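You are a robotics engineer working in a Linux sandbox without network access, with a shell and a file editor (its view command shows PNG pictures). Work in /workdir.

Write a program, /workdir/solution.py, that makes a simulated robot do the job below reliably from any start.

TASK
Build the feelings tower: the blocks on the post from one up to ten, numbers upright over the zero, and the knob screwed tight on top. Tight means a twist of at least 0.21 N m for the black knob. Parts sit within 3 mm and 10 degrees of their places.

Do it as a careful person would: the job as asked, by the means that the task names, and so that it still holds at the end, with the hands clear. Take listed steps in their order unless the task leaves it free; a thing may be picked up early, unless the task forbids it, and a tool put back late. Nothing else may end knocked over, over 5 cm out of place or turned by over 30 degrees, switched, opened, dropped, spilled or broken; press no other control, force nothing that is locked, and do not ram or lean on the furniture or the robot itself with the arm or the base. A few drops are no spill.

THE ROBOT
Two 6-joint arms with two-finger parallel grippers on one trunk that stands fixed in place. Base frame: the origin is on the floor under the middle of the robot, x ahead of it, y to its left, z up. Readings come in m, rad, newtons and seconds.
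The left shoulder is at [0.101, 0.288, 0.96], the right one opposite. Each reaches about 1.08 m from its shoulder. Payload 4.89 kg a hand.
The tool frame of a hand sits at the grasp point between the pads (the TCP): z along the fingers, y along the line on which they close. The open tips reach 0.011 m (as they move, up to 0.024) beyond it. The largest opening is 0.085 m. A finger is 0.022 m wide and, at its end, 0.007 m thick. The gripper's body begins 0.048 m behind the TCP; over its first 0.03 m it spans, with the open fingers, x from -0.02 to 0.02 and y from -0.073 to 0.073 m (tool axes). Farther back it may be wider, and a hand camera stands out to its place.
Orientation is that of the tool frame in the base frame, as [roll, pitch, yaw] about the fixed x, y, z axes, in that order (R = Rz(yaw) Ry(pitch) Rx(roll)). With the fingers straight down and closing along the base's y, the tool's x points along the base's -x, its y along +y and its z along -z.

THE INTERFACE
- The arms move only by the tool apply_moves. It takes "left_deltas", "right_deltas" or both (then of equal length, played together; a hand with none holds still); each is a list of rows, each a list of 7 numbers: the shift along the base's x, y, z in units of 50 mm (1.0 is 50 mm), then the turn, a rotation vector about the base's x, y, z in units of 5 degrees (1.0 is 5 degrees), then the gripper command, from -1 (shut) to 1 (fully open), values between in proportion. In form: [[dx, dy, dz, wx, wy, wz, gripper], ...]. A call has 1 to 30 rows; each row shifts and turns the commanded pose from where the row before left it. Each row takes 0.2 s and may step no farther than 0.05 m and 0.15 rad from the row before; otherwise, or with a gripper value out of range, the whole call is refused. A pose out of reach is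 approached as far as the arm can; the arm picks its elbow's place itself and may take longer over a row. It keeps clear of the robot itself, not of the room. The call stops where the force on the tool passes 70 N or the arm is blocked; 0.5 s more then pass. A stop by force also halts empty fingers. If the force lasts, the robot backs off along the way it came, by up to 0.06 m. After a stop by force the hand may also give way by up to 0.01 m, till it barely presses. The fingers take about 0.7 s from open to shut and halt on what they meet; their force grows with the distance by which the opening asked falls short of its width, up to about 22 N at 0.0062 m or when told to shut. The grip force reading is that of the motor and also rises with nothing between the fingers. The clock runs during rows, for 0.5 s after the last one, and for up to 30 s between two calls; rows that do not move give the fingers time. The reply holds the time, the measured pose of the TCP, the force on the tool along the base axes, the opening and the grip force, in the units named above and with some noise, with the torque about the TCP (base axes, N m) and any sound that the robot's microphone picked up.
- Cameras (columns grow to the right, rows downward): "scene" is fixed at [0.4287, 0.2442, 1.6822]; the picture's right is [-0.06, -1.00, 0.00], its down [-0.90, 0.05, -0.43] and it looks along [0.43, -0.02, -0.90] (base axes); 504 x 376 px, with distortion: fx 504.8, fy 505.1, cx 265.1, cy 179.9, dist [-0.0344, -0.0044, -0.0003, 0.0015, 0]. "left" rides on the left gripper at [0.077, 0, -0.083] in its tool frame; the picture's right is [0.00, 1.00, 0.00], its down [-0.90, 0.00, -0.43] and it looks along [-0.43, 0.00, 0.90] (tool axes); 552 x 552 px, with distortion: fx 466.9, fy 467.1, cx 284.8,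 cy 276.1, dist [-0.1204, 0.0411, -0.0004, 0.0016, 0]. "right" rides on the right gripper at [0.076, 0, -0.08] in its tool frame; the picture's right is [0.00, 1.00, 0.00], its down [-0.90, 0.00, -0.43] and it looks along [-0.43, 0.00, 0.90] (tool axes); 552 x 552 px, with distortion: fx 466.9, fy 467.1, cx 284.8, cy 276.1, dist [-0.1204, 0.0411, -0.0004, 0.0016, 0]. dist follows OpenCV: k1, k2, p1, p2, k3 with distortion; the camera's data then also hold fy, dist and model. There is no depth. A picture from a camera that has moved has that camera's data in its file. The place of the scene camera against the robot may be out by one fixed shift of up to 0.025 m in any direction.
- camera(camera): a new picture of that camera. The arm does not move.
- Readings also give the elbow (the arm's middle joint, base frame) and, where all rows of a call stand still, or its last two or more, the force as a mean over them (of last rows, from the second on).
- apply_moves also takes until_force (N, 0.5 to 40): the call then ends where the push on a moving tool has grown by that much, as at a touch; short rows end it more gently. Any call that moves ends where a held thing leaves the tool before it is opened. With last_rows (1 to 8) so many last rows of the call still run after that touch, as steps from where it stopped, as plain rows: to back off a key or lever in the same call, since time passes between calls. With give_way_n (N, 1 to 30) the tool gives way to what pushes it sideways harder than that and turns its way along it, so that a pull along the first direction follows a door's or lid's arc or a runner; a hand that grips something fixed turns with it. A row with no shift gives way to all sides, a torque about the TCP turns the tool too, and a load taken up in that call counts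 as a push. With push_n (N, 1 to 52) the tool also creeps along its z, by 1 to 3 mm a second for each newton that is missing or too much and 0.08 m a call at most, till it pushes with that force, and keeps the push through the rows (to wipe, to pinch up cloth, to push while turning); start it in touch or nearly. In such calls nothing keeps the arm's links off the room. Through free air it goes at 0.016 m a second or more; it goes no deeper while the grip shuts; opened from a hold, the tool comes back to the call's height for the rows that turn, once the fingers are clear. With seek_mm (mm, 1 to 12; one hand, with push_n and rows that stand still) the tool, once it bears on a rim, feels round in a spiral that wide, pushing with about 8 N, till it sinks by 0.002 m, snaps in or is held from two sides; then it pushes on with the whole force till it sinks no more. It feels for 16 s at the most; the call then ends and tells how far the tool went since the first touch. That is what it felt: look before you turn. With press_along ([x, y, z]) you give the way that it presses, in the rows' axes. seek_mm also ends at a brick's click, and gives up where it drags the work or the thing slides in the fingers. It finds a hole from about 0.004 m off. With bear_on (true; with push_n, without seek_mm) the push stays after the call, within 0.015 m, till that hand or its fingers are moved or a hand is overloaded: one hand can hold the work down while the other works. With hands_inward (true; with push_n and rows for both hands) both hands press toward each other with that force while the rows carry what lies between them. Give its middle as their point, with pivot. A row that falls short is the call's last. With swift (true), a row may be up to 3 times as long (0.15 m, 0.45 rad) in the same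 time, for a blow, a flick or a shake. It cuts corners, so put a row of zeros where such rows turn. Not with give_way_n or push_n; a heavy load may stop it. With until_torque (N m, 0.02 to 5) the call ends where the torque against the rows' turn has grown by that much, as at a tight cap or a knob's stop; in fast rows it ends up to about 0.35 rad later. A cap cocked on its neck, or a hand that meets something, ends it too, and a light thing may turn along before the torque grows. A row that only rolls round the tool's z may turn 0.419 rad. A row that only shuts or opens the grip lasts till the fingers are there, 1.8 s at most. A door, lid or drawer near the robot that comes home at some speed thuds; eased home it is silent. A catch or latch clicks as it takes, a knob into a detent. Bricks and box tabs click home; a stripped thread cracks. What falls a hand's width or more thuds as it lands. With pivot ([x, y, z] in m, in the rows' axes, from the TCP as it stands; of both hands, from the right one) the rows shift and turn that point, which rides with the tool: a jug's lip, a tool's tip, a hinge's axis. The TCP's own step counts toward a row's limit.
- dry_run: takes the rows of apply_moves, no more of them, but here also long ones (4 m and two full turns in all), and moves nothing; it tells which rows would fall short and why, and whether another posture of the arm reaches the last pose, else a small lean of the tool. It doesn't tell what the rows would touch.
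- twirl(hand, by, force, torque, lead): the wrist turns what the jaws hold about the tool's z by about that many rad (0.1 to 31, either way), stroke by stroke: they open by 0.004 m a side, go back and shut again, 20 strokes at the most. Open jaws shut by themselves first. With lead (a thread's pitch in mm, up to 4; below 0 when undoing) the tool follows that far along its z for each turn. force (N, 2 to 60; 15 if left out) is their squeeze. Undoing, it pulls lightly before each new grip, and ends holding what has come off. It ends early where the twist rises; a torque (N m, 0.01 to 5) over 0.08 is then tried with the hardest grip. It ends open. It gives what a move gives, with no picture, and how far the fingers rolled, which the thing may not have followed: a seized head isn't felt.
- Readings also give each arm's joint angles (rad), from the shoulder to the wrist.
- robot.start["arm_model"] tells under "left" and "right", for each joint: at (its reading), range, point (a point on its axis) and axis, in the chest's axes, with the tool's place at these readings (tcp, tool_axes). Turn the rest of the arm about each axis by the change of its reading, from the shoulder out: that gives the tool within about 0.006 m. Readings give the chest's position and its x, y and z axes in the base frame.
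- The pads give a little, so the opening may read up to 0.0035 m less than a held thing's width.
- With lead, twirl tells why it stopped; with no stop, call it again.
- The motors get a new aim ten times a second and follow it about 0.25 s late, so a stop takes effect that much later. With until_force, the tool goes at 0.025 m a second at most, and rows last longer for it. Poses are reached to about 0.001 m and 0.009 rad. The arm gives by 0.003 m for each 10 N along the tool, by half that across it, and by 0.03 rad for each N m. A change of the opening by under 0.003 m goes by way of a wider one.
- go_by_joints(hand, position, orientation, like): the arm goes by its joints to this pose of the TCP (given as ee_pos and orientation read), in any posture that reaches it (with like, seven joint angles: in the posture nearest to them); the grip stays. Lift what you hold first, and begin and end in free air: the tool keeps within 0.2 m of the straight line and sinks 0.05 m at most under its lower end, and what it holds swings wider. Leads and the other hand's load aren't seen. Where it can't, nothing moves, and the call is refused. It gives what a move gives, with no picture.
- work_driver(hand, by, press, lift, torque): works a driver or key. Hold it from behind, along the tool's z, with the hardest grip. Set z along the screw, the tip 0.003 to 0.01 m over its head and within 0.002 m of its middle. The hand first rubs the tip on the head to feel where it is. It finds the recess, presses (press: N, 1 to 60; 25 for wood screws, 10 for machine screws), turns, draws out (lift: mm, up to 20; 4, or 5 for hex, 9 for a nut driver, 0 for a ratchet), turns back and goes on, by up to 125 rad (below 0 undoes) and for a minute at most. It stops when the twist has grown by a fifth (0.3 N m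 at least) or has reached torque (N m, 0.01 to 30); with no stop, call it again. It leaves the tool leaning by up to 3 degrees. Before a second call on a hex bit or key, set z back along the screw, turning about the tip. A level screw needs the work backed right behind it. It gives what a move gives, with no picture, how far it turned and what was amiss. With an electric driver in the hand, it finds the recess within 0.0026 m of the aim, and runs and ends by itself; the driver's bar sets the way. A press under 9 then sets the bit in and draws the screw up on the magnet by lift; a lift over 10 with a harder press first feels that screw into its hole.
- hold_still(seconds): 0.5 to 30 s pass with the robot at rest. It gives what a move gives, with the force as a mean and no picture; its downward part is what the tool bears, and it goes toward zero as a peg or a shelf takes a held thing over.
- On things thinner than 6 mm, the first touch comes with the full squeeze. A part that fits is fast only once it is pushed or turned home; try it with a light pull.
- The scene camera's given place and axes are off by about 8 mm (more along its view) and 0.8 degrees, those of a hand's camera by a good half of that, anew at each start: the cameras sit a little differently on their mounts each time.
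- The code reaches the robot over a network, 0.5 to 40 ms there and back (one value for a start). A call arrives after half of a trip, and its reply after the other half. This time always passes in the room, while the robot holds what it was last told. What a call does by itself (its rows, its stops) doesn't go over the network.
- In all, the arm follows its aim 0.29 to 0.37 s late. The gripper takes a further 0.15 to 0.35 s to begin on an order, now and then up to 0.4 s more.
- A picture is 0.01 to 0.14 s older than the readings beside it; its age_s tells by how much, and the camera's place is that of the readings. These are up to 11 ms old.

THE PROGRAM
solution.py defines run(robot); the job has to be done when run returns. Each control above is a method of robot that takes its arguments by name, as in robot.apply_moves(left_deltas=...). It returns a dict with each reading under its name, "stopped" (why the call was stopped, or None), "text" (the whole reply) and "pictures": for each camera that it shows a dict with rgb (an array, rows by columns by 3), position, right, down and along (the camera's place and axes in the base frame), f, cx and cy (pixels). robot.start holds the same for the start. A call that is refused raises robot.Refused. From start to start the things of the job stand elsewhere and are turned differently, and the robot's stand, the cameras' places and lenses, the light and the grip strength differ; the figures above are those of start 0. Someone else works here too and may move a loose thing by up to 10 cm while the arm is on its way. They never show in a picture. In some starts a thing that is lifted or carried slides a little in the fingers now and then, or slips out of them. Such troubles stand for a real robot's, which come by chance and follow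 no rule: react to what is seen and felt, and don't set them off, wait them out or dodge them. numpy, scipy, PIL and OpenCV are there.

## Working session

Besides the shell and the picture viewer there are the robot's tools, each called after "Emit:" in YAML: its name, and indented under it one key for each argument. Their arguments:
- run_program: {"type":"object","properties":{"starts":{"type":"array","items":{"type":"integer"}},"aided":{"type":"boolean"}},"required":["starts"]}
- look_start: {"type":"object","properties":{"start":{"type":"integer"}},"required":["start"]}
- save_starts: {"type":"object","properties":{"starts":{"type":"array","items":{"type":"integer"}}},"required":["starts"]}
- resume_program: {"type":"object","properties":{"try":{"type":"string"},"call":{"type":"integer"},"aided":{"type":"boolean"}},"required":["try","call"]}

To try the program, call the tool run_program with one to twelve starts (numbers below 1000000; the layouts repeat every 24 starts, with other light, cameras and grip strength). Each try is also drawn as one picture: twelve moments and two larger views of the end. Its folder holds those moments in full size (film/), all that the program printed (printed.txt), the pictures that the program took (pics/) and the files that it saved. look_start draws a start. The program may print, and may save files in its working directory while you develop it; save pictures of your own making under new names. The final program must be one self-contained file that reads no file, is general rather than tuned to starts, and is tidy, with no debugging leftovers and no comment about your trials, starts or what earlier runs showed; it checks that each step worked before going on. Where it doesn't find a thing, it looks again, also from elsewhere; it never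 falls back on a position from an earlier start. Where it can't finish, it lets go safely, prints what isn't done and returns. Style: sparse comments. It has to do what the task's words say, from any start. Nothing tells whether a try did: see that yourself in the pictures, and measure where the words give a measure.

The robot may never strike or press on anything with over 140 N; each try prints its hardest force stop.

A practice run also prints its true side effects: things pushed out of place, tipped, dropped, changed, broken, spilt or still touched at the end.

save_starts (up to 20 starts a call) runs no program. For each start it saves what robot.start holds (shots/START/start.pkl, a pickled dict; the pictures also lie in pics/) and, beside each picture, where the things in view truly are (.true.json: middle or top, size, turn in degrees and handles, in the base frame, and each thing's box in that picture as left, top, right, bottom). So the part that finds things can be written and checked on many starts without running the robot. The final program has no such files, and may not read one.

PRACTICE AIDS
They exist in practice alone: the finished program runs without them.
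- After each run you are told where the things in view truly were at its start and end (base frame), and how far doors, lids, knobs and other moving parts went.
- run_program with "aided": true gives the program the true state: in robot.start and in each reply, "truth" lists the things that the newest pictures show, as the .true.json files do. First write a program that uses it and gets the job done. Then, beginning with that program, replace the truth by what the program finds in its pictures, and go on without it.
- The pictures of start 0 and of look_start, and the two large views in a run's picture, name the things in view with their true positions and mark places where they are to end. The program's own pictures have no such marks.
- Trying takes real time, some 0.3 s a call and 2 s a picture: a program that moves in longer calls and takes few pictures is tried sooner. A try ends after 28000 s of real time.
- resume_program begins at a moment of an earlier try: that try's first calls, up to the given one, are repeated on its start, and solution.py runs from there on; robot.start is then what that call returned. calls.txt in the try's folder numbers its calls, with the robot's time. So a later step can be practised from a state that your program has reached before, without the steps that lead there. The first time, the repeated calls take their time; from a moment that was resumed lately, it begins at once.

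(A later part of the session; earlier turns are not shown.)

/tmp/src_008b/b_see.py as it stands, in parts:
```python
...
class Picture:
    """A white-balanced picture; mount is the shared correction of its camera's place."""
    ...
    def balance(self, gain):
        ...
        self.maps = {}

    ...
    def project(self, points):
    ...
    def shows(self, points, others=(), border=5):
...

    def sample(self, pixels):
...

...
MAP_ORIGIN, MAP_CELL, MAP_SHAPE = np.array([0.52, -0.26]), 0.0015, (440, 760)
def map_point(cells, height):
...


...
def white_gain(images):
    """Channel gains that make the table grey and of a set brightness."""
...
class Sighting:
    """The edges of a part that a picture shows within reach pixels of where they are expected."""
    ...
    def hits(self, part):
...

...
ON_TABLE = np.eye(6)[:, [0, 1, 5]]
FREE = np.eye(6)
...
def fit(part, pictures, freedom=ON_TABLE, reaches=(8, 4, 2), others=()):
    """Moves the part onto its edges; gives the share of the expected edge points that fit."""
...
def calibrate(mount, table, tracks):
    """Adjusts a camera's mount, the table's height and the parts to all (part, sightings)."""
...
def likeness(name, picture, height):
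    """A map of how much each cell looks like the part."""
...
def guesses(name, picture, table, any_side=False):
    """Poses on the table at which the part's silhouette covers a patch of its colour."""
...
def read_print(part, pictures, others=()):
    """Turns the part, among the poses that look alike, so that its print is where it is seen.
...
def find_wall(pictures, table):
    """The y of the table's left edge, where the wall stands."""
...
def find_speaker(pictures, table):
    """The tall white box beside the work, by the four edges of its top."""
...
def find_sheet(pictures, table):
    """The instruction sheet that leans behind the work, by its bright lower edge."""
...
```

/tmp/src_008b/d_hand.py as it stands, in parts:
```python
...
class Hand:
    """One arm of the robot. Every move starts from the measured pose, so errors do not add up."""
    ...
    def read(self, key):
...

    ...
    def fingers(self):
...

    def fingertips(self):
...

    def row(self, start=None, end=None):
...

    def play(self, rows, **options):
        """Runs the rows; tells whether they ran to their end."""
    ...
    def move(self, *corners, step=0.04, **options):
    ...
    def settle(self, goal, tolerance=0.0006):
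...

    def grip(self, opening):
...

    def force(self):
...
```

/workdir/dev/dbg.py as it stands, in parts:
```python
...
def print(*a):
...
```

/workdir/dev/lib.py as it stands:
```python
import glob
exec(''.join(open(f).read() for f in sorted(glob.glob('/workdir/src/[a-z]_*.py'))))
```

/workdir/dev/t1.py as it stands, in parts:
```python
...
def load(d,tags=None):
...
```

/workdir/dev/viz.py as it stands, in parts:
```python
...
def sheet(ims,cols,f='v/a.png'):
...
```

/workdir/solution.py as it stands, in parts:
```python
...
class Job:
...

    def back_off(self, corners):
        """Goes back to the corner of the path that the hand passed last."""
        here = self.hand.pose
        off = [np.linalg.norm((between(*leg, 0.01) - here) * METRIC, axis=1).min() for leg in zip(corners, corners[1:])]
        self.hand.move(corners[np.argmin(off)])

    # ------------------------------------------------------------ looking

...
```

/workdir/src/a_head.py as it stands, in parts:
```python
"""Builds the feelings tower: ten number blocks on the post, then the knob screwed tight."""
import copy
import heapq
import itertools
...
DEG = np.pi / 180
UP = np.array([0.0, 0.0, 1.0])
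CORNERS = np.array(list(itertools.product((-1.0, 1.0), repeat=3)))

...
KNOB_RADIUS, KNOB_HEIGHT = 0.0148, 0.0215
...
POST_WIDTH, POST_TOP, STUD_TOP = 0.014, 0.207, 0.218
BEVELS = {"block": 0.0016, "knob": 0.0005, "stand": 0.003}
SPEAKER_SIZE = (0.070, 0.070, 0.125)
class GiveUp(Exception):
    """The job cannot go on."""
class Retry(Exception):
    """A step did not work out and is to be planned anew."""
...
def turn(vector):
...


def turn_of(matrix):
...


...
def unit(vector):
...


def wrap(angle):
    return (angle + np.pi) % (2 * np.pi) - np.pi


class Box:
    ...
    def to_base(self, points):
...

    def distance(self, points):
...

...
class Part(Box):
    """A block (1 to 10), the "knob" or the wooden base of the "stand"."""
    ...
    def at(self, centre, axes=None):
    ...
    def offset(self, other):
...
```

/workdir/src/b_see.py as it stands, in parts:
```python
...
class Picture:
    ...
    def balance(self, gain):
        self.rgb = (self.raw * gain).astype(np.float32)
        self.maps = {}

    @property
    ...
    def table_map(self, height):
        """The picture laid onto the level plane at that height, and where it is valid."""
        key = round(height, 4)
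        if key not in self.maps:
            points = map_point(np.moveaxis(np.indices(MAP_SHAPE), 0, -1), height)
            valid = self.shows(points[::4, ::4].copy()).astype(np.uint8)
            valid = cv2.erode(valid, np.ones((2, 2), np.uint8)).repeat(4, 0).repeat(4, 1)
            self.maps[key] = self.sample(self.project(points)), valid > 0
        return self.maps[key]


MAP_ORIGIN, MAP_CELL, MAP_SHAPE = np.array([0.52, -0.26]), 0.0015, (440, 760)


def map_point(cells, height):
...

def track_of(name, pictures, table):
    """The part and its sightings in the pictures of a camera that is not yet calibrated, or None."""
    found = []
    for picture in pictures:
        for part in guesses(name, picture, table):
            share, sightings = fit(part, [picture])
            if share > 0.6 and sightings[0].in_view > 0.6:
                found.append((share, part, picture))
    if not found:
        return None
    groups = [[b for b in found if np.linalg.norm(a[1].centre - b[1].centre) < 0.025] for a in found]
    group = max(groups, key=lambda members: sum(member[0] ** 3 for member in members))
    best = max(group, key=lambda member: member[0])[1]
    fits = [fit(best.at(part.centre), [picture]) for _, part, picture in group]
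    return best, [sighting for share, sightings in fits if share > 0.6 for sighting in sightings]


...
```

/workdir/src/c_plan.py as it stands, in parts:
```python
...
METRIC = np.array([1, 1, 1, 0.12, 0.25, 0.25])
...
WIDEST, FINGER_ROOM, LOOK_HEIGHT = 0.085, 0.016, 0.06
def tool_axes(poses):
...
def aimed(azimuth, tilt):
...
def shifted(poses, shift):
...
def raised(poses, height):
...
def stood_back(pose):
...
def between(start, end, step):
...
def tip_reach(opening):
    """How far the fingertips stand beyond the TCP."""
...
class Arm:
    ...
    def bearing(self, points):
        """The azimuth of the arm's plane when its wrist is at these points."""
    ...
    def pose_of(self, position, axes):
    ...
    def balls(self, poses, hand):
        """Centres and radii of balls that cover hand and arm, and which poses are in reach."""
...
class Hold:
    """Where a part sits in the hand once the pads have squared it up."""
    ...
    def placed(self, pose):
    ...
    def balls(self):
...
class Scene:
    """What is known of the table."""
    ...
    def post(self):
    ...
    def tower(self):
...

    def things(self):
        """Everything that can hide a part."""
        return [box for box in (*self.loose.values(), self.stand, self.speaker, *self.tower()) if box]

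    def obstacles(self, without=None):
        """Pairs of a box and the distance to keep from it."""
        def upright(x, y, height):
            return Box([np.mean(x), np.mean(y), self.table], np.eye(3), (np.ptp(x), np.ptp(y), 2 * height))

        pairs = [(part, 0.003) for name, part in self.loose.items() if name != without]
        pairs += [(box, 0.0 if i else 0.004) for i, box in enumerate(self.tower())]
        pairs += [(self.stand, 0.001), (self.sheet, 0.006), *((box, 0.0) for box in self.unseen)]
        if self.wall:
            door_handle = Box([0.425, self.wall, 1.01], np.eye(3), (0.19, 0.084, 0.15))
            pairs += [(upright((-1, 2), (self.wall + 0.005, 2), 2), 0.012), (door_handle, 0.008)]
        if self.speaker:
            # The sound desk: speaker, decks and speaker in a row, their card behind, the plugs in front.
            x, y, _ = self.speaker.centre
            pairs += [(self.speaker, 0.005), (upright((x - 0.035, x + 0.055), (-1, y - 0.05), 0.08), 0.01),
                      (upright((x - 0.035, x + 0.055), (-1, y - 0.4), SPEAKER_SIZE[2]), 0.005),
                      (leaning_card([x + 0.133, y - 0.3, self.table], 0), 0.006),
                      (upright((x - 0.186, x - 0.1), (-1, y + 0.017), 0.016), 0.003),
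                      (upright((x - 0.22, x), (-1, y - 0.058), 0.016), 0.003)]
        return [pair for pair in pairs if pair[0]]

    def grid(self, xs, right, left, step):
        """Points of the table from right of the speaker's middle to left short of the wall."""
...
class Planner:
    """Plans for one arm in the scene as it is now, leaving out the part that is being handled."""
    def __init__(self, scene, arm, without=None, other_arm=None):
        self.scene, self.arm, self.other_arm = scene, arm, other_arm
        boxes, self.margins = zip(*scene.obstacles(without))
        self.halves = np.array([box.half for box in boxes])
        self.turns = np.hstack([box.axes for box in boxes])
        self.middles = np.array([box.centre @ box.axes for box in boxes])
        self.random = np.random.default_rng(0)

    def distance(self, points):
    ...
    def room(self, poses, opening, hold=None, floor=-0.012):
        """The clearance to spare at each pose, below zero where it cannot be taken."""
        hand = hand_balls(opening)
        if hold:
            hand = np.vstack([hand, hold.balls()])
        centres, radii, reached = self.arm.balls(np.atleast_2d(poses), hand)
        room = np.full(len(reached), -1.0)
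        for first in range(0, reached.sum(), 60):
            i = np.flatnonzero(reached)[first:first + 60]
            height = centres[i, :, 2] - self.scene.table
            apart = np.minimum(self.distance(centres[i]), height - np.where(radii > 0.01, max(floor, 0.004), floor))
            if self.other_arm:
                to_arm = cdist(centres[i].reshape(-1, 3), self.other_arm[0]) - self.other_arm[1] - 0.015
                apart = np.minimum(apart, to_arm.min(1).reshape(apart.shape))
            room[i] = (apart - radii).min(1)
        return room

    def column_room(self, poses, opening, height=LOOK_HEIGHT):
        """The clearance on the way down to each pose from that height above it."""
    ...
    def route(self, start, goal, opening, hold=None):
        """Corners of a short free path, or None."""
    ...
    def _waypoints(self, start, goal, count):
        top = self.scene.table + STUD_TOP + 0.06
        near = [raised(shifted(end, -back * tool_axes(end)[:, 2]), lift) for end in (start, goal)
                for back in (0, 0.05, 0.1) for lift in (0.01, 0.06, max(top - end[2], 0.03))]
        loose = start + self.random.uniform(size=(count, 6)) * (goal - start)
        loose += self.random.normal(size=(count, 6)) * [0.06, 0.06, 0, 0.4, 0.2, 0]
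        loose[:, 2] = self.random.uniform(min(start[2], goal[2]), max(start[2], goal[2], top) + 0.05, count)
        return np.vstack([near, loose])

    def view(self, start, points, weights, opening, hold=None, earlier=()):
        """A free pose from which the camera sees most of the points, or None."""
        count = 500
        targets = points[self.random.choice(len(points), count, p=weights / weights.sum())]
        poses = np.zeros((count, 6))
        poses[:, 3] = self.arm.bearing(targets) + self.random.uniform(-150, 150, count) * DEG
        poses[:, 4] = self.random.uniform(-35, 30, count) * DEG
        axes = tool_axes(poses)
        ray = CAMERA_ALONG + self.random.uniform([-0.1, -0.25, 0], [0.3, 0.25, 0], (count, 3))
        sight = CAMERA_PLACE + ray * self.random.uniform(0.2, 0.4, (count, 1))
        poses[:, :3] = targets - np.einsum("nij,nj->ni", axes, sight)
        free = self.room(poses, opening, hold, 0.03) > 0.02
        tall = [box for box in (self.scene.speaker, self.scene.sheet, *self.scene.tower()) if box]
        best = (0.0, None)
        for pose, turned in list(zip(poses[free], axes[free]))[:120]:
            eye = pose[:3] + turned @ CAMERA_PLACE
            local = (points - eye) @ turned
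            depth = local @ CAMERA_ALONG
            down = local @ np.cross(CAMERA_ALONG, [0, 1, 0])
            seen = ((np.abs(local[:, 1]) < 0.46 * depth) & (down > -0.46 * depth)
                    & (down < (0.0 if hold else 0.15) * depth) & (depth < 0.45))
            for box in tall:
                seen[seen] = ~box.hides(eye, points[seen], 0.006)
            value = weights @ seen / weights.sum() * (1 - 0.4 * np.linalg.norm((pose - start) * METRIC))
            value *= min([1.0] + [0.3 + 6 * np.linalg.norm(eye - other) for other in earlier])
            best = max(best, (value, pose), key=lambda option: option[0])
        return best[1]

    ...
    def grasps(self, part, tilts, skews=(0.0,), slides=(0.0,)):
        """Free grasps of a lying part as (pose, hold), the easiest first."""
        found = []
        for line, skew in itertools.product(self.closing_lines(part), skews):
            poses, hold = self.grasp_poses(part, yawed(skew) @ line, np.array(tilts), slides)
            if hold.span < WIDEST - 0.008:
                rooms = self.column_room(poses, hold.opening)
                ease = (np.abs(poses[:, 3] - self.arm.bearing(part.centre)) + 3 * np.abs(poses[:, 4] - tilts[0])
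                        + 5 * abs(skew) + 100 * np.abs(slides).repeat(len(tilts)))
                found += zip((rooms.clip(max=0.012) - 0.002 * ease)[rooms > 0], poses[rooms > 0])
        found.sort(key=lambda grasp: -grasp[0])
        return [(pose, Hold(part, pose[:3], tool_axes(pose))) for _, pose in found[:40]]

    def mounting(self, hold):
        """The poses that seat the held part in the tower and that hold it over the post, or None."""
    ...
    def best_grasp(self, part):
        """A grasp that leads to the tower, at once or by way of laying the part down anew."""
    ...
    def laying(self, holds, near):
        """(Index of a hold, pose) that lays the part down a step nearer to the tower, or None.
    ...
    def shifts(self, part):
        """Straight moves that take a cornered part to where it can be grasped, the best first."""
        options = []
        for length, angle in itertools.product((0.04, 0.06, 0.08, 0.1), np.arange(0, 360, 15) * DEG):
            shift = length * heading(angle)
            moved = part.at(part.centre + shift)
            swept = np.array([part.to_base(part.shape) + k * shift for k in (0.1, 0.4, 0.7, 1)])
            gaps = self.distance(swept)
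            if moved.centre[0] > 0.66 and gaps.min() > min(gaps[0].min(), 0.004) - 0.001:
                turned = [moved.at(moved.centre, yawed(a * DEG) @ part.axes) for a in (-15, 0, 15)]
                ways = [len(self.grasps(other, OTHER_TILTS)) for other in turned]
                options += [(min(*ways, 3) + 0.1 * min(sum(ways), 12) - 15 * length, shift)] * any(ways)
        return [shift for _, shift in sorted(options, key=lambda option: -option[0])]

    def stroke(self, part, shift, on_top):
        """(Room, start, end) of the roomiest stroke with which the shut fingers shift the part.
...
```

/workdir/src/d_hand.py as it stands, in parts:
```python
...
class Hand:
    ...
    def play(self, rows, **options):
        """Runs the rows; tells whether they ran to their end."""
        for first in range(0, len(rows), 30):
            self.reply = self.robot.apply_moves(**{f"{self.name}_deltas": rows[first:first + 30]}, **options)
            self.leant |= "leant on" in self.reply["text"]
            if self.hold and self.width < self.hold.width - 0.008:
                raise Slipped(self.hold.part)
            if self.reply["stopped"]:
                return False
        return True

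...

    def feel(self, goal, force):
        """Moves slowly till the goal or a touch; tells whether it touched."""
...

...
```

```bash
cd /workdir; cat > dev/ed.py <<'EOF'
def sub(path, old, new):
    s=open(path).read(); assert s.count(old)==1,(path,old,s.count(old)); open(path,'w').write(s.replace(old,new))
def cut(path, a, b, new):
    s=open(path).read(); i=s.index(a); j=s.index(b,i) if b else len(s); open(path,'w').write(s[:i]+new+s[j:])
A,B,C,D,E=('/workdir/src/'+n+'.py' for n in ('a_head','b_see','c_plan','d_hand','e_job'))
EOF
python - <<'EOF'
import sys;sys.path.insert(0,'dev')
from ed import *
sub(A,'CORNERS = ','RANDOM = np.random.default_rng(0)\nCORNERS = ')
s=open(C).read().replace('        self.random = np.random.default_rng(0)\n','').replace('self.random.','RANDOM.');open(C,'w').write(s)
sub(A,'def wrap(angle):','def first(option):\n    return option[0]\n\n\ndef wrap(angle):')
s=open(C).read().replace('key=lambda option: option[0]','key=first').replace('''        for first in range(0, reached.sum(), 60):
            i = np.flatnonzero(reached)[first:first + 60]''','''        for done in range(0, reached.sum(), 60):
            i = np.flatnonzero(reached)[done:done + 60]''').replace('found.sort(key=lambda grasp: -grasp[0])','found.sort(key=first, reverse=True)').replace('sorted(options, key=lambda option: -option[0])','sorted(options, key=first, reverse=True)');open(C,'w').write(s)
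sub(D,'''        for first in range(0, len(rows), 30):
            self.reply = self.robot.apply_moves(**{f"{self.name}_deltas": rows[first:first + 30]}, **options)''','''        for done in range(0, len(rows), 30):
            self.reply = self.robot.apply_moves(**{f"{self.name}_deltas": rows[done:done + 30]}, **options)''')
sub(B,'        self.maps = {}\n','        self.map_key = self.map = None\n')
cut(B,'        key = round(height, 4)\n','\n\nMAP_ORIGIN','''        if self.map_key != (height, *self.mount):
            points = map_point(np.moveaxis(np.indices(MAP_SHAPE), 0, -1), height)
            valid = self.shows(points[::4, ::4].copy()).astype(np.uint8)
            valid = cv2.erode(valid, np.ones((2, 2), np.uint8)).repeat(4, 0).repeat(4, 1)
            self.map_key, self.map = (height, *self.mount), (self.sample(self.project(points)), valid > 0)
        return self.map
''')
sub(B,'def track_of(','''def tumbled(part, pictures, table):
    """Poses in every turn at the point near the part where the pictures agree on its colour."""
    heights = table + np.arange(0.01, 0.06, 0.008)
    cells = map_point(np.moveaxis(np.indices(MAP_SHAPE), 0, -1), part.centre[2])
    near = np.linalg.norm(cells - part.centre, axis=-1) < 0.08
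    density = np.array([near * sum(cv2.GaussianBlur(likeness(part.name, picture, height), (0, 0), 8)
                                   for picture in pictures) for height in heights])
    level, *cell = np.unravel_index(density.argmax(), density.shape)
    turns = Rotation.random(80 if part.is_block else 25, RANDOM).as_matrix()
    return [part.at(map_point(cell, heights[level]), axes) for axes in turns]


def track_of(''')
cut(C,'    def things(self):','    def obstacles(','''    def perches(self, name):
        """Where a part may stay that was let go over the post: at its seat or caught on top."""
        if name == "stand":
            return []
        seat = self.seat(name)
        height = POST_TOP + seat.half[2] if seat.is_block else STUD_TOP + THREAD_TRAVEL
        return [seat, seat.at([*seat.centre[:2], self.table + height])]

    def lies_flat(self, part):
        return abs(part.centre[2] - self.table - part.rise()) < 0.002 and np.abs(part.axes[2]).max() > 0.999

    def has_place_for(self, part):
        """Whether the part can be where it seems to be."""
        solid = [box for box in (self.sheet, self.speaker, part.name != "stand" and self.stand) if box]
        return (part.centre[0] > 0.58 and part.centre[1] < self.wall
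                and part.centre[2] - part.rise() > self.table - 0.003
                and all(box.distance(part.centre) > 0.004 for box in solid))

    def things(self, with_tower=True):
        """Everything that can hide a part."""
        return [box for box in (*self.loose.values(), self.stand, self.speaker, *self.tower() * with_tower) if box]

''')
sub(A,'BEVELS = ','THREAD_LEAD, THREAD_TRAVEL = 0.00125, 0.0075\nBEVELS = ')
sub(C,'itertools.product((0.04, 0.06, 0.08, 0.1), ','itertools.product((0.04, 0.06, 0.08, 0.1, 0.13), ')
EOF
cat > src/e_job.py <<'EOF'


# ---------------------------------------------------------------- the job

BLOCKS = range(1, 11)
LEFT_REST, RIGHT_REST = np.array([(0.62, 0.35, 1.1, 0, 0, 0), (0.48, -0.33, 1.1, 0, 0, 0)])
SURVEY = np.array([(0.70, 0.35, 1.08, 0, 0, 0), (0.80, 0.34, 1.03, 90, 0, 0), (0.80, 0.03, 1.03, 90, 0, 0),
                   (0.74, 0.00, 1.07, 0, 0, 0), (0.68, 0.17, 1.00, 0, 25, 0),
                   (0.80, 0.20, 1.03, -90, 10, 0)]) * [1, 1, 1, DEG, DEG, DEG]
STARTING_TORQUE, TIGHT_TORQUE, UNHELD_TORQUE = 0.15, 0.34, 0.24


class Job:
    """The left hand does the work and the looking; the right one helps out."""

    def __init__(self, robot):
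        self.robot = robot
        self.hand, self.helper = Hand(robot, "left"), Hand(robot, "right")
        self.scene = Scene()
        self.mount, self.gain = np.zeros(6), np.ones(3)
        self.tracks = {}
        self.unmoved = set()
        self.doubted = set()
        self.pictures = {}
        self.last_seen = {}
        self.latest = None
        self.knob_fell = False
        self.tight = False

    def planner(self, without=None, hand=None):
        hand, other = (self.helper, self.hand) if hand is self.helper else (self.hand, self.helper)
        return Planner(self.scene, hand.arm, without, other.balls())

    def travel(self, goal, opening=None, hand=None):
        """Takes a hand to the goal by a free path."""
        hand = hand or self.hand
        if opening is not None:
            hand.opening = opening
        for _ in range(3):
            start = hand.pose
            path = self.planner(hand=hand).route(start, goal, hand.hold.width if hand.hold else hand.opening, hand.hold)
            if path is None:
                raise Retry("there is no free path")
            ended = hand.move(*path, step=0.03 if hand.hold else 0.04)
            if hand.leant:
                hand.arm.swell += 0.005
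                hand.back_off([start, *path])
            elif ended and np.linalg.norm(hand.pose[:3] - goal[:3]) < 0.01:
                return
        raise Retry("the hand did not get there")

    # ------------------------------------------------------------ looking

    def snap(self):
        hand = self.hand
        data = self.robot.camera(camera=hand.name)["pictures"][hand.name]
        held = [hand.hold.placed(hand.pose)] if hand.hold else []
        self.latest = Picture(data, self.mount, self.gain, hand.fingers() + held)
        return self.latest

    def look(self):
        """Takes a picture and notes which of the parts are no longer where they were."""
        picture = self.snap()
        for part in filter(None, (*self.scene.loose.values(), self.scene.stand)):
            sighting = Sighting(part, picture, 4, self.scene.things())
            if sighting.in_view > 0.7 and sighting.expected > 20 and len(sighting.points) < 0.25 * sighting.expected:
                self.doubted.add(part.name)
        for name in self.doubted.intersection(self.scene.loose) - {"knob"}:
            self.detect(name, [picture])
        return picture

    def known(self, name):
        return self.scene.stand if name == "stand" else self.scene.loose.get(name)

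    def note(self, part, pictures):
        """Takes a part's new place into the scene."""
        if part.name == "stand":
            self.scene.stand = part
        else:
            self.scene.loose[part.name] = part
        self.last_seen[part.name] = part.centre
        self.pictures[part.name] = list(pictures)
        self.doubted.discard(part.name)
        self.unmoved.discard(part.name)

    def others(self, name):
        """What may hide the part."""
        things = self.scene.things(name != "stand" or name not in self.doubted)
        return [box for box in things if box is not self.known(name)]

    def fitted(self, parts, pictures, freedom=ON_TABLE, reaches=(8, 4, 2)):
        """Fits each of the guesses to the pictures: (share, how much of it they show, part), the best first."""
        found = []
        for part in filter(self.scene.has_place_for, parts):
            share, sightings = fit(part, pictures, freedom, reaches, self.others(part.name))
            views = sum(sighting.in_view for sighting in sightings)
            if views > 0.55 and self.scene.has_place_for(part):
                found.append((share, views, part))
        return sorted(found, key=lambda result: -result[0] - 0.05 * min(result[1], 3))

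    def detect(self, name, pictures):
        """Looks for the part lying flat on the table in these pictures and notes it; tells whether it was found."""
        parts = [part for picture in pictures for part in guesses(name, picture, self.scene.table)]
        for share, views, part in self.fitted(parts, pictures):
            if share > 0.58 and views > 1.3 if name == "knob" else share > 0.66:
                self.note(part, pictures)
                return True
        return False

    def survey(self):
        """Looks the table over, calibrates the hand's camera on the parts and finds the room."""
        scene, pictures = self.scene, []
        self.helper.move(RIGHT_REST)
        for shift in ([0, 0, 0], [-0.06, 0, 0.07]):
            for pose in shifted(SURVEY, shift):
                self.hand.move(pose, pose)
                pictures.append(self.snap())
            self.gain = white_gain([picture.raw for picture in pictures])
            for picture in pictures:
                picture.balance(self.gain)
            tracks = list(filter(None, (track_of(name, pictures, scene.table) for name in (*BLOCKS, "stand"))))
            if len(tracks) >= 4:
                break
        else:
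            raise GiveUp("too few of the tower's parts are in sight")
        scene.table = calibrate(self.mount, scene.table, tracks)
        scene.wall, scene.sheet = find_wall(pictures, scene.table), find_sheet(pictures, scene.table)
        scene.speaker = find_speaker(pictures, scene.table)
        for part, _ in tracks:
            self.note(part, pictures)
        for reach in (3, 2):
            for part, kept in tracks:
                sightings = [Sighting(part, picture, reach, scene.things()) for picture in pictures]
                kept[:] = [s for s in sightings if s.in_view > 0.3 and s.hits(part) > 0.5 * s.expected]
            scene.table = calibrate(self.mount, scene.table, tracks)
        self.tracks = {part.name: (part.at(part.centre), sightings) for part, sightings in tracks}
        self.unmoved = set(self.tracks) - {"stand"}
        for name in ("stand", *BLOCKS, "knob"):
            if not self.known(name) and not self.detect(name, pictures):
                self.doubted.add(name)

    def recalibrate(self, name, picture):
        """Adds a close view of a block that still lies as in the survey to the calibration."""
        scene, (surveyed, sightings) = self.scene, self.tracks[name]
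        part = surveyed.at(surveyed.centre)
        share, close = fit(part, [picture], reaches=(6, 3, 2), others=self.others(name))
        if share > 0.7 and part.offset(surveyed) < 0.0015:
            sightings += close
            rise = calibrate(self.mount, scene.table, list(self.tracks.values())) - scene.table
            scene.table += rise
            for part in (*scene.loose.values(), scene.stand):
                part.centre[2] += rise

    def view(self, points, weights, pictures):
        """Moves to a view of the points other than those of the pictures and looks; None if there is none."""
        hand = self.hand
        opening = hand.hold.width if hand.hold else WIDEST
        pose = self.planner().view(hand.pose, points, weights, opening, hand.hold, [seen.eye for seen in pictures])
        if pose is None:
            return None
        self.travel(pose, None if hand.hold else WIDEST)
        return self.look()

    def view_part(self, part, pictures):
        return self.view(part.to_base(part.shape), np.ones(len(part.shape)), pictures)

    def search(self, name):
        """Looks from view to view, outward from where the part was last seen, till it is found."""
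        scene, pictures, misses = self.scene, [], []
        scene.loose.pop(name, None)
        cells = scene.grid((0.6, 1.1), -0.15, 0.005, 0.025)
        cells = cells[(scene.sheet.distance(cells) > 0.01) & (scene.speaker.distance(cells) > 0.01)]
        cells = np.vstack([cells, *(part.to_base(CORNERS * part.half) for part in scene.perches(name))])
        weights = np.exp(-np.linalg.norm(cells - self.last_seen.get(name, cells.mean(0)), axis=1) / 0.08)
        for attempt in range(16):
            picture = self.view(cells, weights, pictures) if attempt else self.look()
            if picture is None:
                continue
            pictures.append(picture)
            weights[picture.shows(cells, scene.things(), 30)] *= 0.2
            parts = guesses(name, picture, scene.table, any_side=True) + scene.perches(name)
            for share, _, part in self.fitted(parts, [picture])[:2]:
                if share > 0.25 and sum(np.linalg.norm(part.centre - miss) < 0.02 for miss in misses) < 2:
                    if self.examine(part, picture):
                        return
                    misses.append(part.centre)
        raise GiveUp(f"{Part(name)} is nowhere to be seen")

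    def examine(self, guess, picture):
        """Looks at what may be the part from more sides and notes it in whatever pose it has, if it is."""
        name, table, pictures = guess.name, self.scene.table, [picture]
        sure, enough = (0.72, 0.55) if name == "knob" else (0.85, 0.66)
        found = []
        for _ in range(2):
            pictures += filter(None, [self.view_part(guess, pictures)])
            parts = [guess.at(guess.centre), *guesses(name, pictures[-1], table, any_side=True)]
            found = [(share, part) for share, views, part in self.fitted(parts, pictures) if views > 1.3]
            if found and found[0][0] > sure:
                break
        else:
            if name != "stand":
                parts = [guess.at(guess.centre), *tumbled(guess, pictures, table)]
                results = self.fitted(parts, pictures, FREE, (16, 8, 4, 2))
                found += [(share - 0.08, part) for share, views, part in results if views > 1.3]
        share, part = max(found, key=first, default=(0.0, None))
        if share > enough:
            self.note(part, pictures)
        return share > enough

    def locate(self, name):
        """The part as it lies, with the side that carries its print made sure of."""
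        if name in self.doubted:
            self.search(name)
        for _ in range(4):
            part, pictures = self.known(name), self.pictures[name]
            if name == "knob" or not pictures or read_print(part, pictures, self.scene.things()) > 0.45:
                break
            picture = self.view_part(part, pictures)
            if picture and not self.confirm(name, picture):
                raise Retry(f"{part} is not where it was")
        return self.known(name)

    def confirm(self, name, picture):
        """Measures the part anew near its known place; tells whether it was there."""
        if name in self.unmoved:
            self.recalibrate(name, picture)
        old, others = self.known(name), self.others(name)
        earlier, freedom = ([], ON_TABLE) if self.scene.lies_flat(old) else (self.pictures[name][-3:], FREE)
        for reaches in ((6, 3, 2), (16, 8, 4, 2)):
            part = old.at(old.centre)
            fit(part, [*earlier, picture], freedom, reaches, others)
            sighting = Sighting(part, picture, 2, others)
            if sighting.in_view > 0.3 and sighting.hits(part) > (0.4 if name == "knob" else 0.6) * sighting.expected:
                self.note(part, self.pictures[name][-6:] * (part.offset(old) < 0.002) + [picture])
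                return True
        self.doubted.add(name)
        return False

    def inspect(self):
        """Measures how the held part sits in the fingers; tells whether it was made out there."""
        hand = self.hand
        picture = self.look()
        pose, blockers, picture.blockers = hand.pose, picture.blockers, []
        axes, expected = tool_axes(pose), hand.hold.placed(pose)
        freedom = np.c_[FREE[:, :3], np.r_[0, 0, 0, axes[:, 1]]] if expected.is_block else FREE[:, :3]
        enough = 0.62 if expected.is_block else 0.4
        tries = [(0, (14, 7, 3, 3)), (0, (40, 20, 10, 5, 3)), (0.4, (30, 15, 7, 3)), (-0.4, (30, 15, 7, 3))]
        share, best = 0.0, expected
        for pitch, reaches in tries[:4 if expected.is_block else 2]:
            if share < enough:
                part = expected.at(expected.centre, turn(pitch * axes[:, 1]) @ expected.axes)
                share, best = max((share, best), (fit(part, [picture], freedom, reaches)[0], part), key=first)
        seen = share > enough - 0.2
        if seen and best.is_block:
            turned = best.at(best.centre)
            best = turned if read_print(turned, [picture]) > 0.6 else best
        if seen:
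            hand.hold = Hold(best, pose[:3], axes)
        picture.blockers = blockers[:-1] + [hand.hold.placed(pose)]
        return seen

    def seated(self, name):
        """Whether a look shows the block at its place in the tower, the right way round."""
        picture, seat, part = self.look(), self.scene.seat(name), self.scene.seat(name)
        share, sightings = fit(part, [picture], FREE[:, [2, 5]], (8, 4, 3))
        if share < 0.4 or sightings[0].in_view < 0.4 or abs(part.centre[2] - seat.centre[2]) > 0.003:
            return False
        return read_print(part, [picture], [self.scene.post()]) < 0.6 or part.offset(seat) < 0.01

    # ------------------------------------------------------------ handling

    def approach(self, name, pose, opening):
        """Brings the open fingers over the grasp and looks closely; returns the corrected grasp."""
        hand, part = self.hand, self.known(name)
        before = part.at(part.centre)
        self.travel(raised(pose, LOOK_HEIGHT), opening)
        picture = self.look()
        if self.known(name) is part and not self.confirm(name, picture):
            self.detect(name, [picture])
        if name in self.doubted:
            raise Retry(f"{part} is not where it was")
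        part = self.locate(name)
        turned = turn_of(part.axes @ before.axes.T) if part.is_block else np.cross(before.axes[:, 2], part.axes[:, 2])
        if np.linalg.norm(part.centre - before.centre) > 0.004 or np.linalg.norm(turned) > 6 * DEG:
            raise Retry(f"{part} lies otherwise than thought")
        if np.linalg.norm(hand.pose[:3] - pose[:3]) > 1.2 * LOOK_HEIGHT:
            self.travel(raised(pose, LOOK_HEIGHT), opening)
        return hand.arm.pose_of(part.centre + turn(turned) @ (pose[:3] - before.centre), turn(turned) @ tool_axes(pose))

    def descend(self, name, pose):
        """Lowers the open fingers round the part, or comes up again from what is in their way."""
        hand, scene, part = self.hand, self.scene, self.known(name)
        hand.move(raised(pose, 0.028))
        stopped = hand.leant or hand.feel(pose, 6) and hand.pose[2] > pose[2] + 0.004
        if hand.leant:
            hand.arm.swell += 0.005
        elif not stopped:
            return hand.settle(pose, 0.0012)
        tips = hand.fingertips()
        hand.move(raised(pose, LOOK_HEIGHT))
        doubted, self.doubted = self.doubted | {name}, self.doubted | set(scene.loose)
        self.look()
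        self.doubted &= doubted
        if name not in self.doubted and np.linalg.norm(self.known(name).centre - part.centre) < 0.003:
            scene.unseen += tips
        raise Retry(f"the hand met something on its way down to {part}")

    def pick(self, part):
        """Takes the part in a grasp that leads to the tower, or brings it nearer to one."""
        hand, scene, name = self.hand, self.scene, part.name
        grasp = self.planner(name).best_grasp(part)
        if grasp is None:
            return self.coax(part)
        width, opening = grasp[1].width, grasp[1].opening
        pose = self.approach(name, grasp[0], opening)
        self.descend(name, pose)
        hand.grip(0.0)
        if not -0.005 < hand.width - width < 0.004:
            hand.grip(opening)
            hand.move(raised(pose, LOOK_HEIGHT))
            self.doubted.add(name)
            raise Retry(f"the fingers did not close on {part}")
        scene.unseen.clear()
        hand.hold = Hold(scene.loose.pop(name), hand.pose[:3], tool_axes(hand.pose))
        if scene.post().distance(part.centre) < 0.006:
            hand.feel(raised(pose, scene.table + STUD_TOP + 0.025 - part.centre[2]), 6)
        else:
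            hand.move(raised(pose, LOOK_HEIGHT), step=0.03)
        if not self.inspect() and part.is_block:
            hand.feel(pose, 4)
            self.note(self.let_go(lambda here: raised(here, LOOK_HEIGHT)), [])
            self.doubted.add(name)
            raise Retry(f"{part} is not seen in the fingers")

    def coax(self, part):
        """Shifts a part out of a corner with the shut fingers of either hand."""
        self.doubted.add(part.name)
        self.travel(LEFT_REST)
        shifts = self.planner(part.name).shifts(part)[:2]
        shifts += [0.028 * unit(shift) for shift in shifts]
        best = (-0.003, None)
        for shift, hand, on_top in itertools.product(shifts, (self.hand, self.helper), (False, True)):
            room, start, end = self.planner(part.name, hand).stroke(part, shift, on_top)
            best = max(best, (room, (hand, start, end, shift, 0.001 * on_top)), key=first)
            if room > 0.0025:
                break
        if best[1] is None:
            self.scene.unseen.clear()
            raise Retry(f"there is no way to get at {part}")
        hand, start, end, shift, press = best[1]
        self.travel(raised(start, 0.025), 0.0, hand)
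        hand.settle(raised(start, 0.025))
        hand.feel(raised(start, -5 * press), 3)
        if hand.pose[2] < start[2] + 0.008 and not hand.leant:
            hand.feel(raised(hand.pose + end - start, -press), 10)
            self.last_seen[part.name] = part.centre + shift
        hand.move(raised(hand.pose, 0.025))
        self.scene.loose.pop(part.name)
        self.rest_helper()

    def let_go(self, then):
        """Opens the fingers and takes them away; returns the part as it was left."""
        hand = self.hand
        hold, hand.hold = hand.hold, None
        part = hold.placed(hand.pose)
        self.last_seen[part.name] = part.centre
        hand.grip(hold.opening)
        hand.move(then(hand.pose))
        return part

    def lay_down(self):
        """Lays the held part on the table, turned a step nearer to what the tower needs."""
        hand = self.hand
        for _ in range(3):
            plan = self.planner().laying([hand.hold], self.last_seen[hand.hold.part.name])
            if plan is None:
                raise GiveUp(f"there is no place to lay {hand.hold.part} down")
            pose = plan[1]
            self.travel(raised(pose, 0.03))
            hand.feel(raised(pose, -0.001), 4)
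            if hand.pose[2] < pose[2] + 0.008:
                break
            hand.move(raised(pose, LOOK_HEIGHT))
            self.inspect()
        part = self.let_go(lambda here: raised(here, LOOK_HEIGHT))
        lowest = np.abs(part.axes[2]).argmax()
        up = part.axes[:, lowest] * np.sign(part.axes[2, lowest])
        part.axes = turn(np.cross(up, UP)) @ part.axes
        part.centre[2] = self.scene.table + part.rise()
        self.note(part, [])

    def line_up(self):
        """Brings the held part over the post; returns the pose that seats it, or None."""
        hand = self.hand
        poses = self.planner().mounting(hand.hold)
        if poses is None:
            return None
        self.travel(stood_back(poses[1]))
        self.inspect()
        if not self.confirm("stand", self.latest):
            raise Retry("the stand is not where it was")
        for _ in range(3):
            poses = self.planner().mounting(hand.hold)
            if poses is None:
                return None
            if np.linalg.norm(hand.pose[:3] - poses[1][:3]) < 0.004:
                hand.settle(poses[1])
                return poses[0]
            hand.move(poses[1], step=0.03)
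            self.inspect()
        return None

    def thread(self, name):
        """Carries the held block down the post to its seat and lets it go there."""
        hand, scene = self.hand, self.scene
        for _ in range(4):
            goal = self.line_up()
            if goal is None:
                return self.lay_down()
            over = hand.pose
            on_post = max(goal[2], over[2] - 0.034)
            hand.feel(np.r_[goal[:2], on_post - 0.001, goal[3:]], 7)
            if hand.pose[2] < on_post + 0.008:
                break
            hand.move(over)
        else:
            return self.lay_down()
        for attempt in range(6):
            if hand.pose[2] < goal[2] + 0.002:
                break
            if attempt:
                self.inspect()
                gap = hand.hold.placed(hand.pose).centre[2] - scene.seat(name).centre[2]
                goal[2] = hand.pose[2] - gap
                if gap < 0.002:
                    break
            goal[:2] = hand.pose[:2] + np.clip(0.0004 * hand.force()[:2], -0.002, 0.002)
            hand.feel(raised(goal, -0.001), 8 + 2 * attempt)
        self.let_go(withdrawn)
        if not self.seated(name):
            self.doubted.add(name)
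            raise Retry(f"block {name} is not seen at its seat")
        scene.stacked = name

    def screw(self):
        """Sets the held knob on the stud and turns it tight while the right hand holds the stand."""
        hand = self.hand
        for _ in range(3):
            goal = self.line_up()
            if goal is None:
                return self.lay_down()
            over = hand.pose
            hand.feel(goal, 3)
            if hand.pose[2] < goal[2] + THREAD_TRAVEL + 0.002:
                break
            hand.move(over)
        else:
            if self.knob_fell:
                # A knob that will not sink onto the stud has its hole on top.
                hand.hold.part.axes = hand.hold.part.axes @ np.diag([1.0, -1, -1])
                return self.lay_down()
            hand.feel(goal, 3)
        hold, hand.hold = hand.hold, None
        self.last_seen["knob"] = self.scene.seat("knob").centre
        self.doubted.add("knob")
        tight = False
        if not hand.twirl(4 * np.pi, STARTING_TORQUE):
            torque = TIGHT_TORQUE if self.hold_stand() else UNHELD_TORQUE
            tight = any(hand.twirl(5 * np.pi, torque) for _ in range(4))
        gap = self.knob_gap()
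        self.tight = tight and gap is not None and gap < 0.0025
        if gap is not None and not self.tight:
            self.unscrew(raised(goal, gap), hold)
        self.rest_helper()
        if not self.tight:
            self.knob_fell = True
            raise Retry("the knob did not go home")

    def knob_gap(self):
        """Feels how far the knob's top stands above its place; None if there is no knob on the stud."""
        hand = self.hand
        top = np.r_[hand.pose[:2], self.scene.table + STUD_TOP + KNOB_HEIGHT / 2 + tip_reach(0), hand.pose[3], 0, 0]
        hand.move(raised(top, 0.02))
        hand.grip(0.0)
        hand.feel(raised(top, -0.007), 3)
        gap = hand.pose[2] - top[2]
        hand.move(raised(top, 0.02))
        return gap if gap > -0.005 else None

    def unscrew(self, pose, hold):
        """Takes the knob off the stud again."""
        hand = self.hand
        hand.grip(hold.opening)
        hand.feel(pose, 6)
        for _ in range(3):
            hand.twirl(-7 * np.pi, 2 * TIGHT_TORQUE)
            if abs(hand.width - hold.width) < 0.004:
                hand.hold, hand.opening = hold, 0.0
                self.doubted.discard("knob")
                break
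        hand.feel(raised(hand.pose, 0.025), 6)

    def hold_stand(self):
        """Presses the stand's base down with the right hand's fingertips; tells whether that can be done."""
        helper, stand = self.helper, self.scene.stand
        spots = stand.to_base(np.array([(x, y, stand.half[2]) for x in (-0.046, -0.023, 0, 0.023, 0.046)
                                        for y in (-0.033, 0, 0.033)]))
        poses = np.array([(*spot - aimed(azimuth, tilt) @ [0.011, 0, tip_reach(0)], azimuth, tilt, 0)
                          for spot in spots for tilt in np.array([35, 42, 50]) * DEG
                          for azimuth in helper.arm.bearing(spot) + np.arange(-40, 41, 10) * DEG])
        rooms = self.planner(hand=helper).column_room(raised(poses, 0.015), 0.0, 0.02) - 0.005 * poses[:, 4]
        for pose in poses[np.argsort(-rooms)[:min(3, (rooms > -0.005).sum())]]:
            with contextlib.suppress(Retry):
                self.travel(raised(pose, 0.02), 0.0, helper)
                if helper.feel(raised(pose, -0.004), 4) and helper.pose[2] < pose[2] + 0.006:
                    return helper.play([helper.row()] * 8, push_n=20, press_along=[0, 0, -1], bear_on=True)
                helper.move(raised(pose, 0.02))
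        return False

    def rest_helper(self):
        helper = self.helper
        if np.linalg.norm(helper.pose[:3] - RIGHT_REST[:3]) > 0.05:
            if helper.read("force")[2] > 8:
                helper.move(raised(helper.pose, 0.025))
            self.travel(RIGHT_REST, 0.0, helper)

    def recover(self, name):
        """Frees the fingers after the part has slipped out of them."""
        hand = self.hand
        near_post = self.scene.post().distance(hand.hold.placed(hand.pose).centre) < 0.02
        self.let_go(withdrawn if near_post else lambda here: raised(here, 0.02))
        self.doubted.add(name)
        self.knob_fell |= name == "knob"

    def done(self, name):
        return self.tight if name == "knob" else self.scene.stacked >= name

    def step(self, name):
        """Takes one part as far toward its place in the tower as one grasp can."""
        scene = self.scene
        self.rest_helper()
        self.locate("stand")
        if not self.hand.hold:
            part = self.locate(name)
            if part.is_block and part.offset(scene.seat(name)) < 0.005:
                scene.stacked = scene.loose.pop(name).name
                return
            self.pick(part)
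        if self.hand.hold and name == "knob":
            self.screw()
        elif self.hand.hold:
            self.thread(name)

    def add(self, name):
        """Puts one part into the tower, planning anew whenever something goes amiss."""
        setbacks = 0
        for _ in range(24):
            try:
                self.step(name)
            except Slipped:
                print(f"Trying again: {Part(name)} slipped from the fingers")
                self.recover(name)
            except Retry as reason:
                print(f"Trying again: {reason}")
                setbacks += 1
                if setbacks % 3 == 0 and not self.hand.hold:
                    self.doubted.add(name)
            if self.done(name):
                return
        raise GiveUp(f"{Part(name)} could not be put on")

    def clear_off(self):
        """Lays down what is still held and takes both hands away from the work."""
        if self.scene.wall is None:
            return
        for step in (lambda: self.hand.hold and self.lay_down(), self.rest_helper, lambda: self.travel(LEFT_REST)):
            with contextlib.suppress(GiveUp, Retry, Slipped, self.robot.Refused):
                step()


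def run(robot):
    job = Job(robot)
    try:
        job.survey()
        for name in (*BLOCKS, "knob"):
            job.add(name)
    except (GiveUp, robot.Refused) as reason:
        print(f"Stopped: {reason}.")
    finally:
        job.clear_off()
    left = [str(Part(name)) for name in (*BLOCKS, "knob") if not job.done(name)]
    print(f"Not in place: {', '.join(left)}." if left else "The tower is built and the knob is tight.")
EOF
python - <<'EOF'
import sys;sys.path.insert(0,'dev')
from ed import *
sub(A,'import copy\n','import contextlib\nimport copy\n')
sub(D,'''    def feel(self, goal, force):''','''    def back_off(self, corners):
        """Goes back to the corner of the path that the hand passed last."""
        off = [np.linalg.norm((between(*leg, 0.01) - self.pose) * METRIC, axis=1).min()
               for leg in zip(corners, corners[1:])]
        self.move(corners[np.argmin(off)])

    def feel(self, goal, force):''')
open(D,'a').write('''
    def twirl(self, angle, torque):
        """Turns the knob on its thread; tells whether the twist rose to the torque."""
        lead = float(1000 * THREAD_LEAD * np.sign(angle))
        self.reply = self.robot.twirl(hand=self.name, by=angle, force=15, torque=torque, lead=lead)
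        self.opening = self.width
        return "torque asked for" in (self.reply["stopped"] or "")
''')
EOF
python - <<'EOF'
import pickle
L=pickle.load(open('/workdir/runs/008_start37/log.pkl','rb'))
for n,k,o in L[-14:]:
    if 'right_deltas' in k or n=='twirl': print(n,[x for x in k if 'deltas' not in x],o['stopped'],o.get('right_force'),o.get('right_ee_pos'))
EOF
```

```text
apply_moves ['until_force'] stopped in row 4 (right hand): the force on the tool changed by as much as was asked; the commanded pose now lies on the row's line, as far along as the tool got [0.6, -0.4, 1.1] [0.8284, 0.2264, 0.7819]
apply_moves ['push_n', 'press_along', 'bear_on'] None [-2.8, -2.7, 19.3] [0.828, 0.2262, 0.7815]
twirl ['hand', 'by', 'force', 'torque', 'lead'] None [-3.1, -2.1, 19.2] [0.8281, 0.2263, 0.7815]
twirl ['hand', 'by', 'force', 'torque', 'lead'] the twist at the wrist rose to the torque asked for [-1.5, -1.6, 19.1] [0.8282, 0.2264, 0.7815]
apply_moves [] None [0.5, 0.9, 0.8] [0.8284, 0.2264, 0.7917]
apply_moves [] None [-0.3, 0.1, -0.6] [0.48, -0.3304, 1.0998]
```

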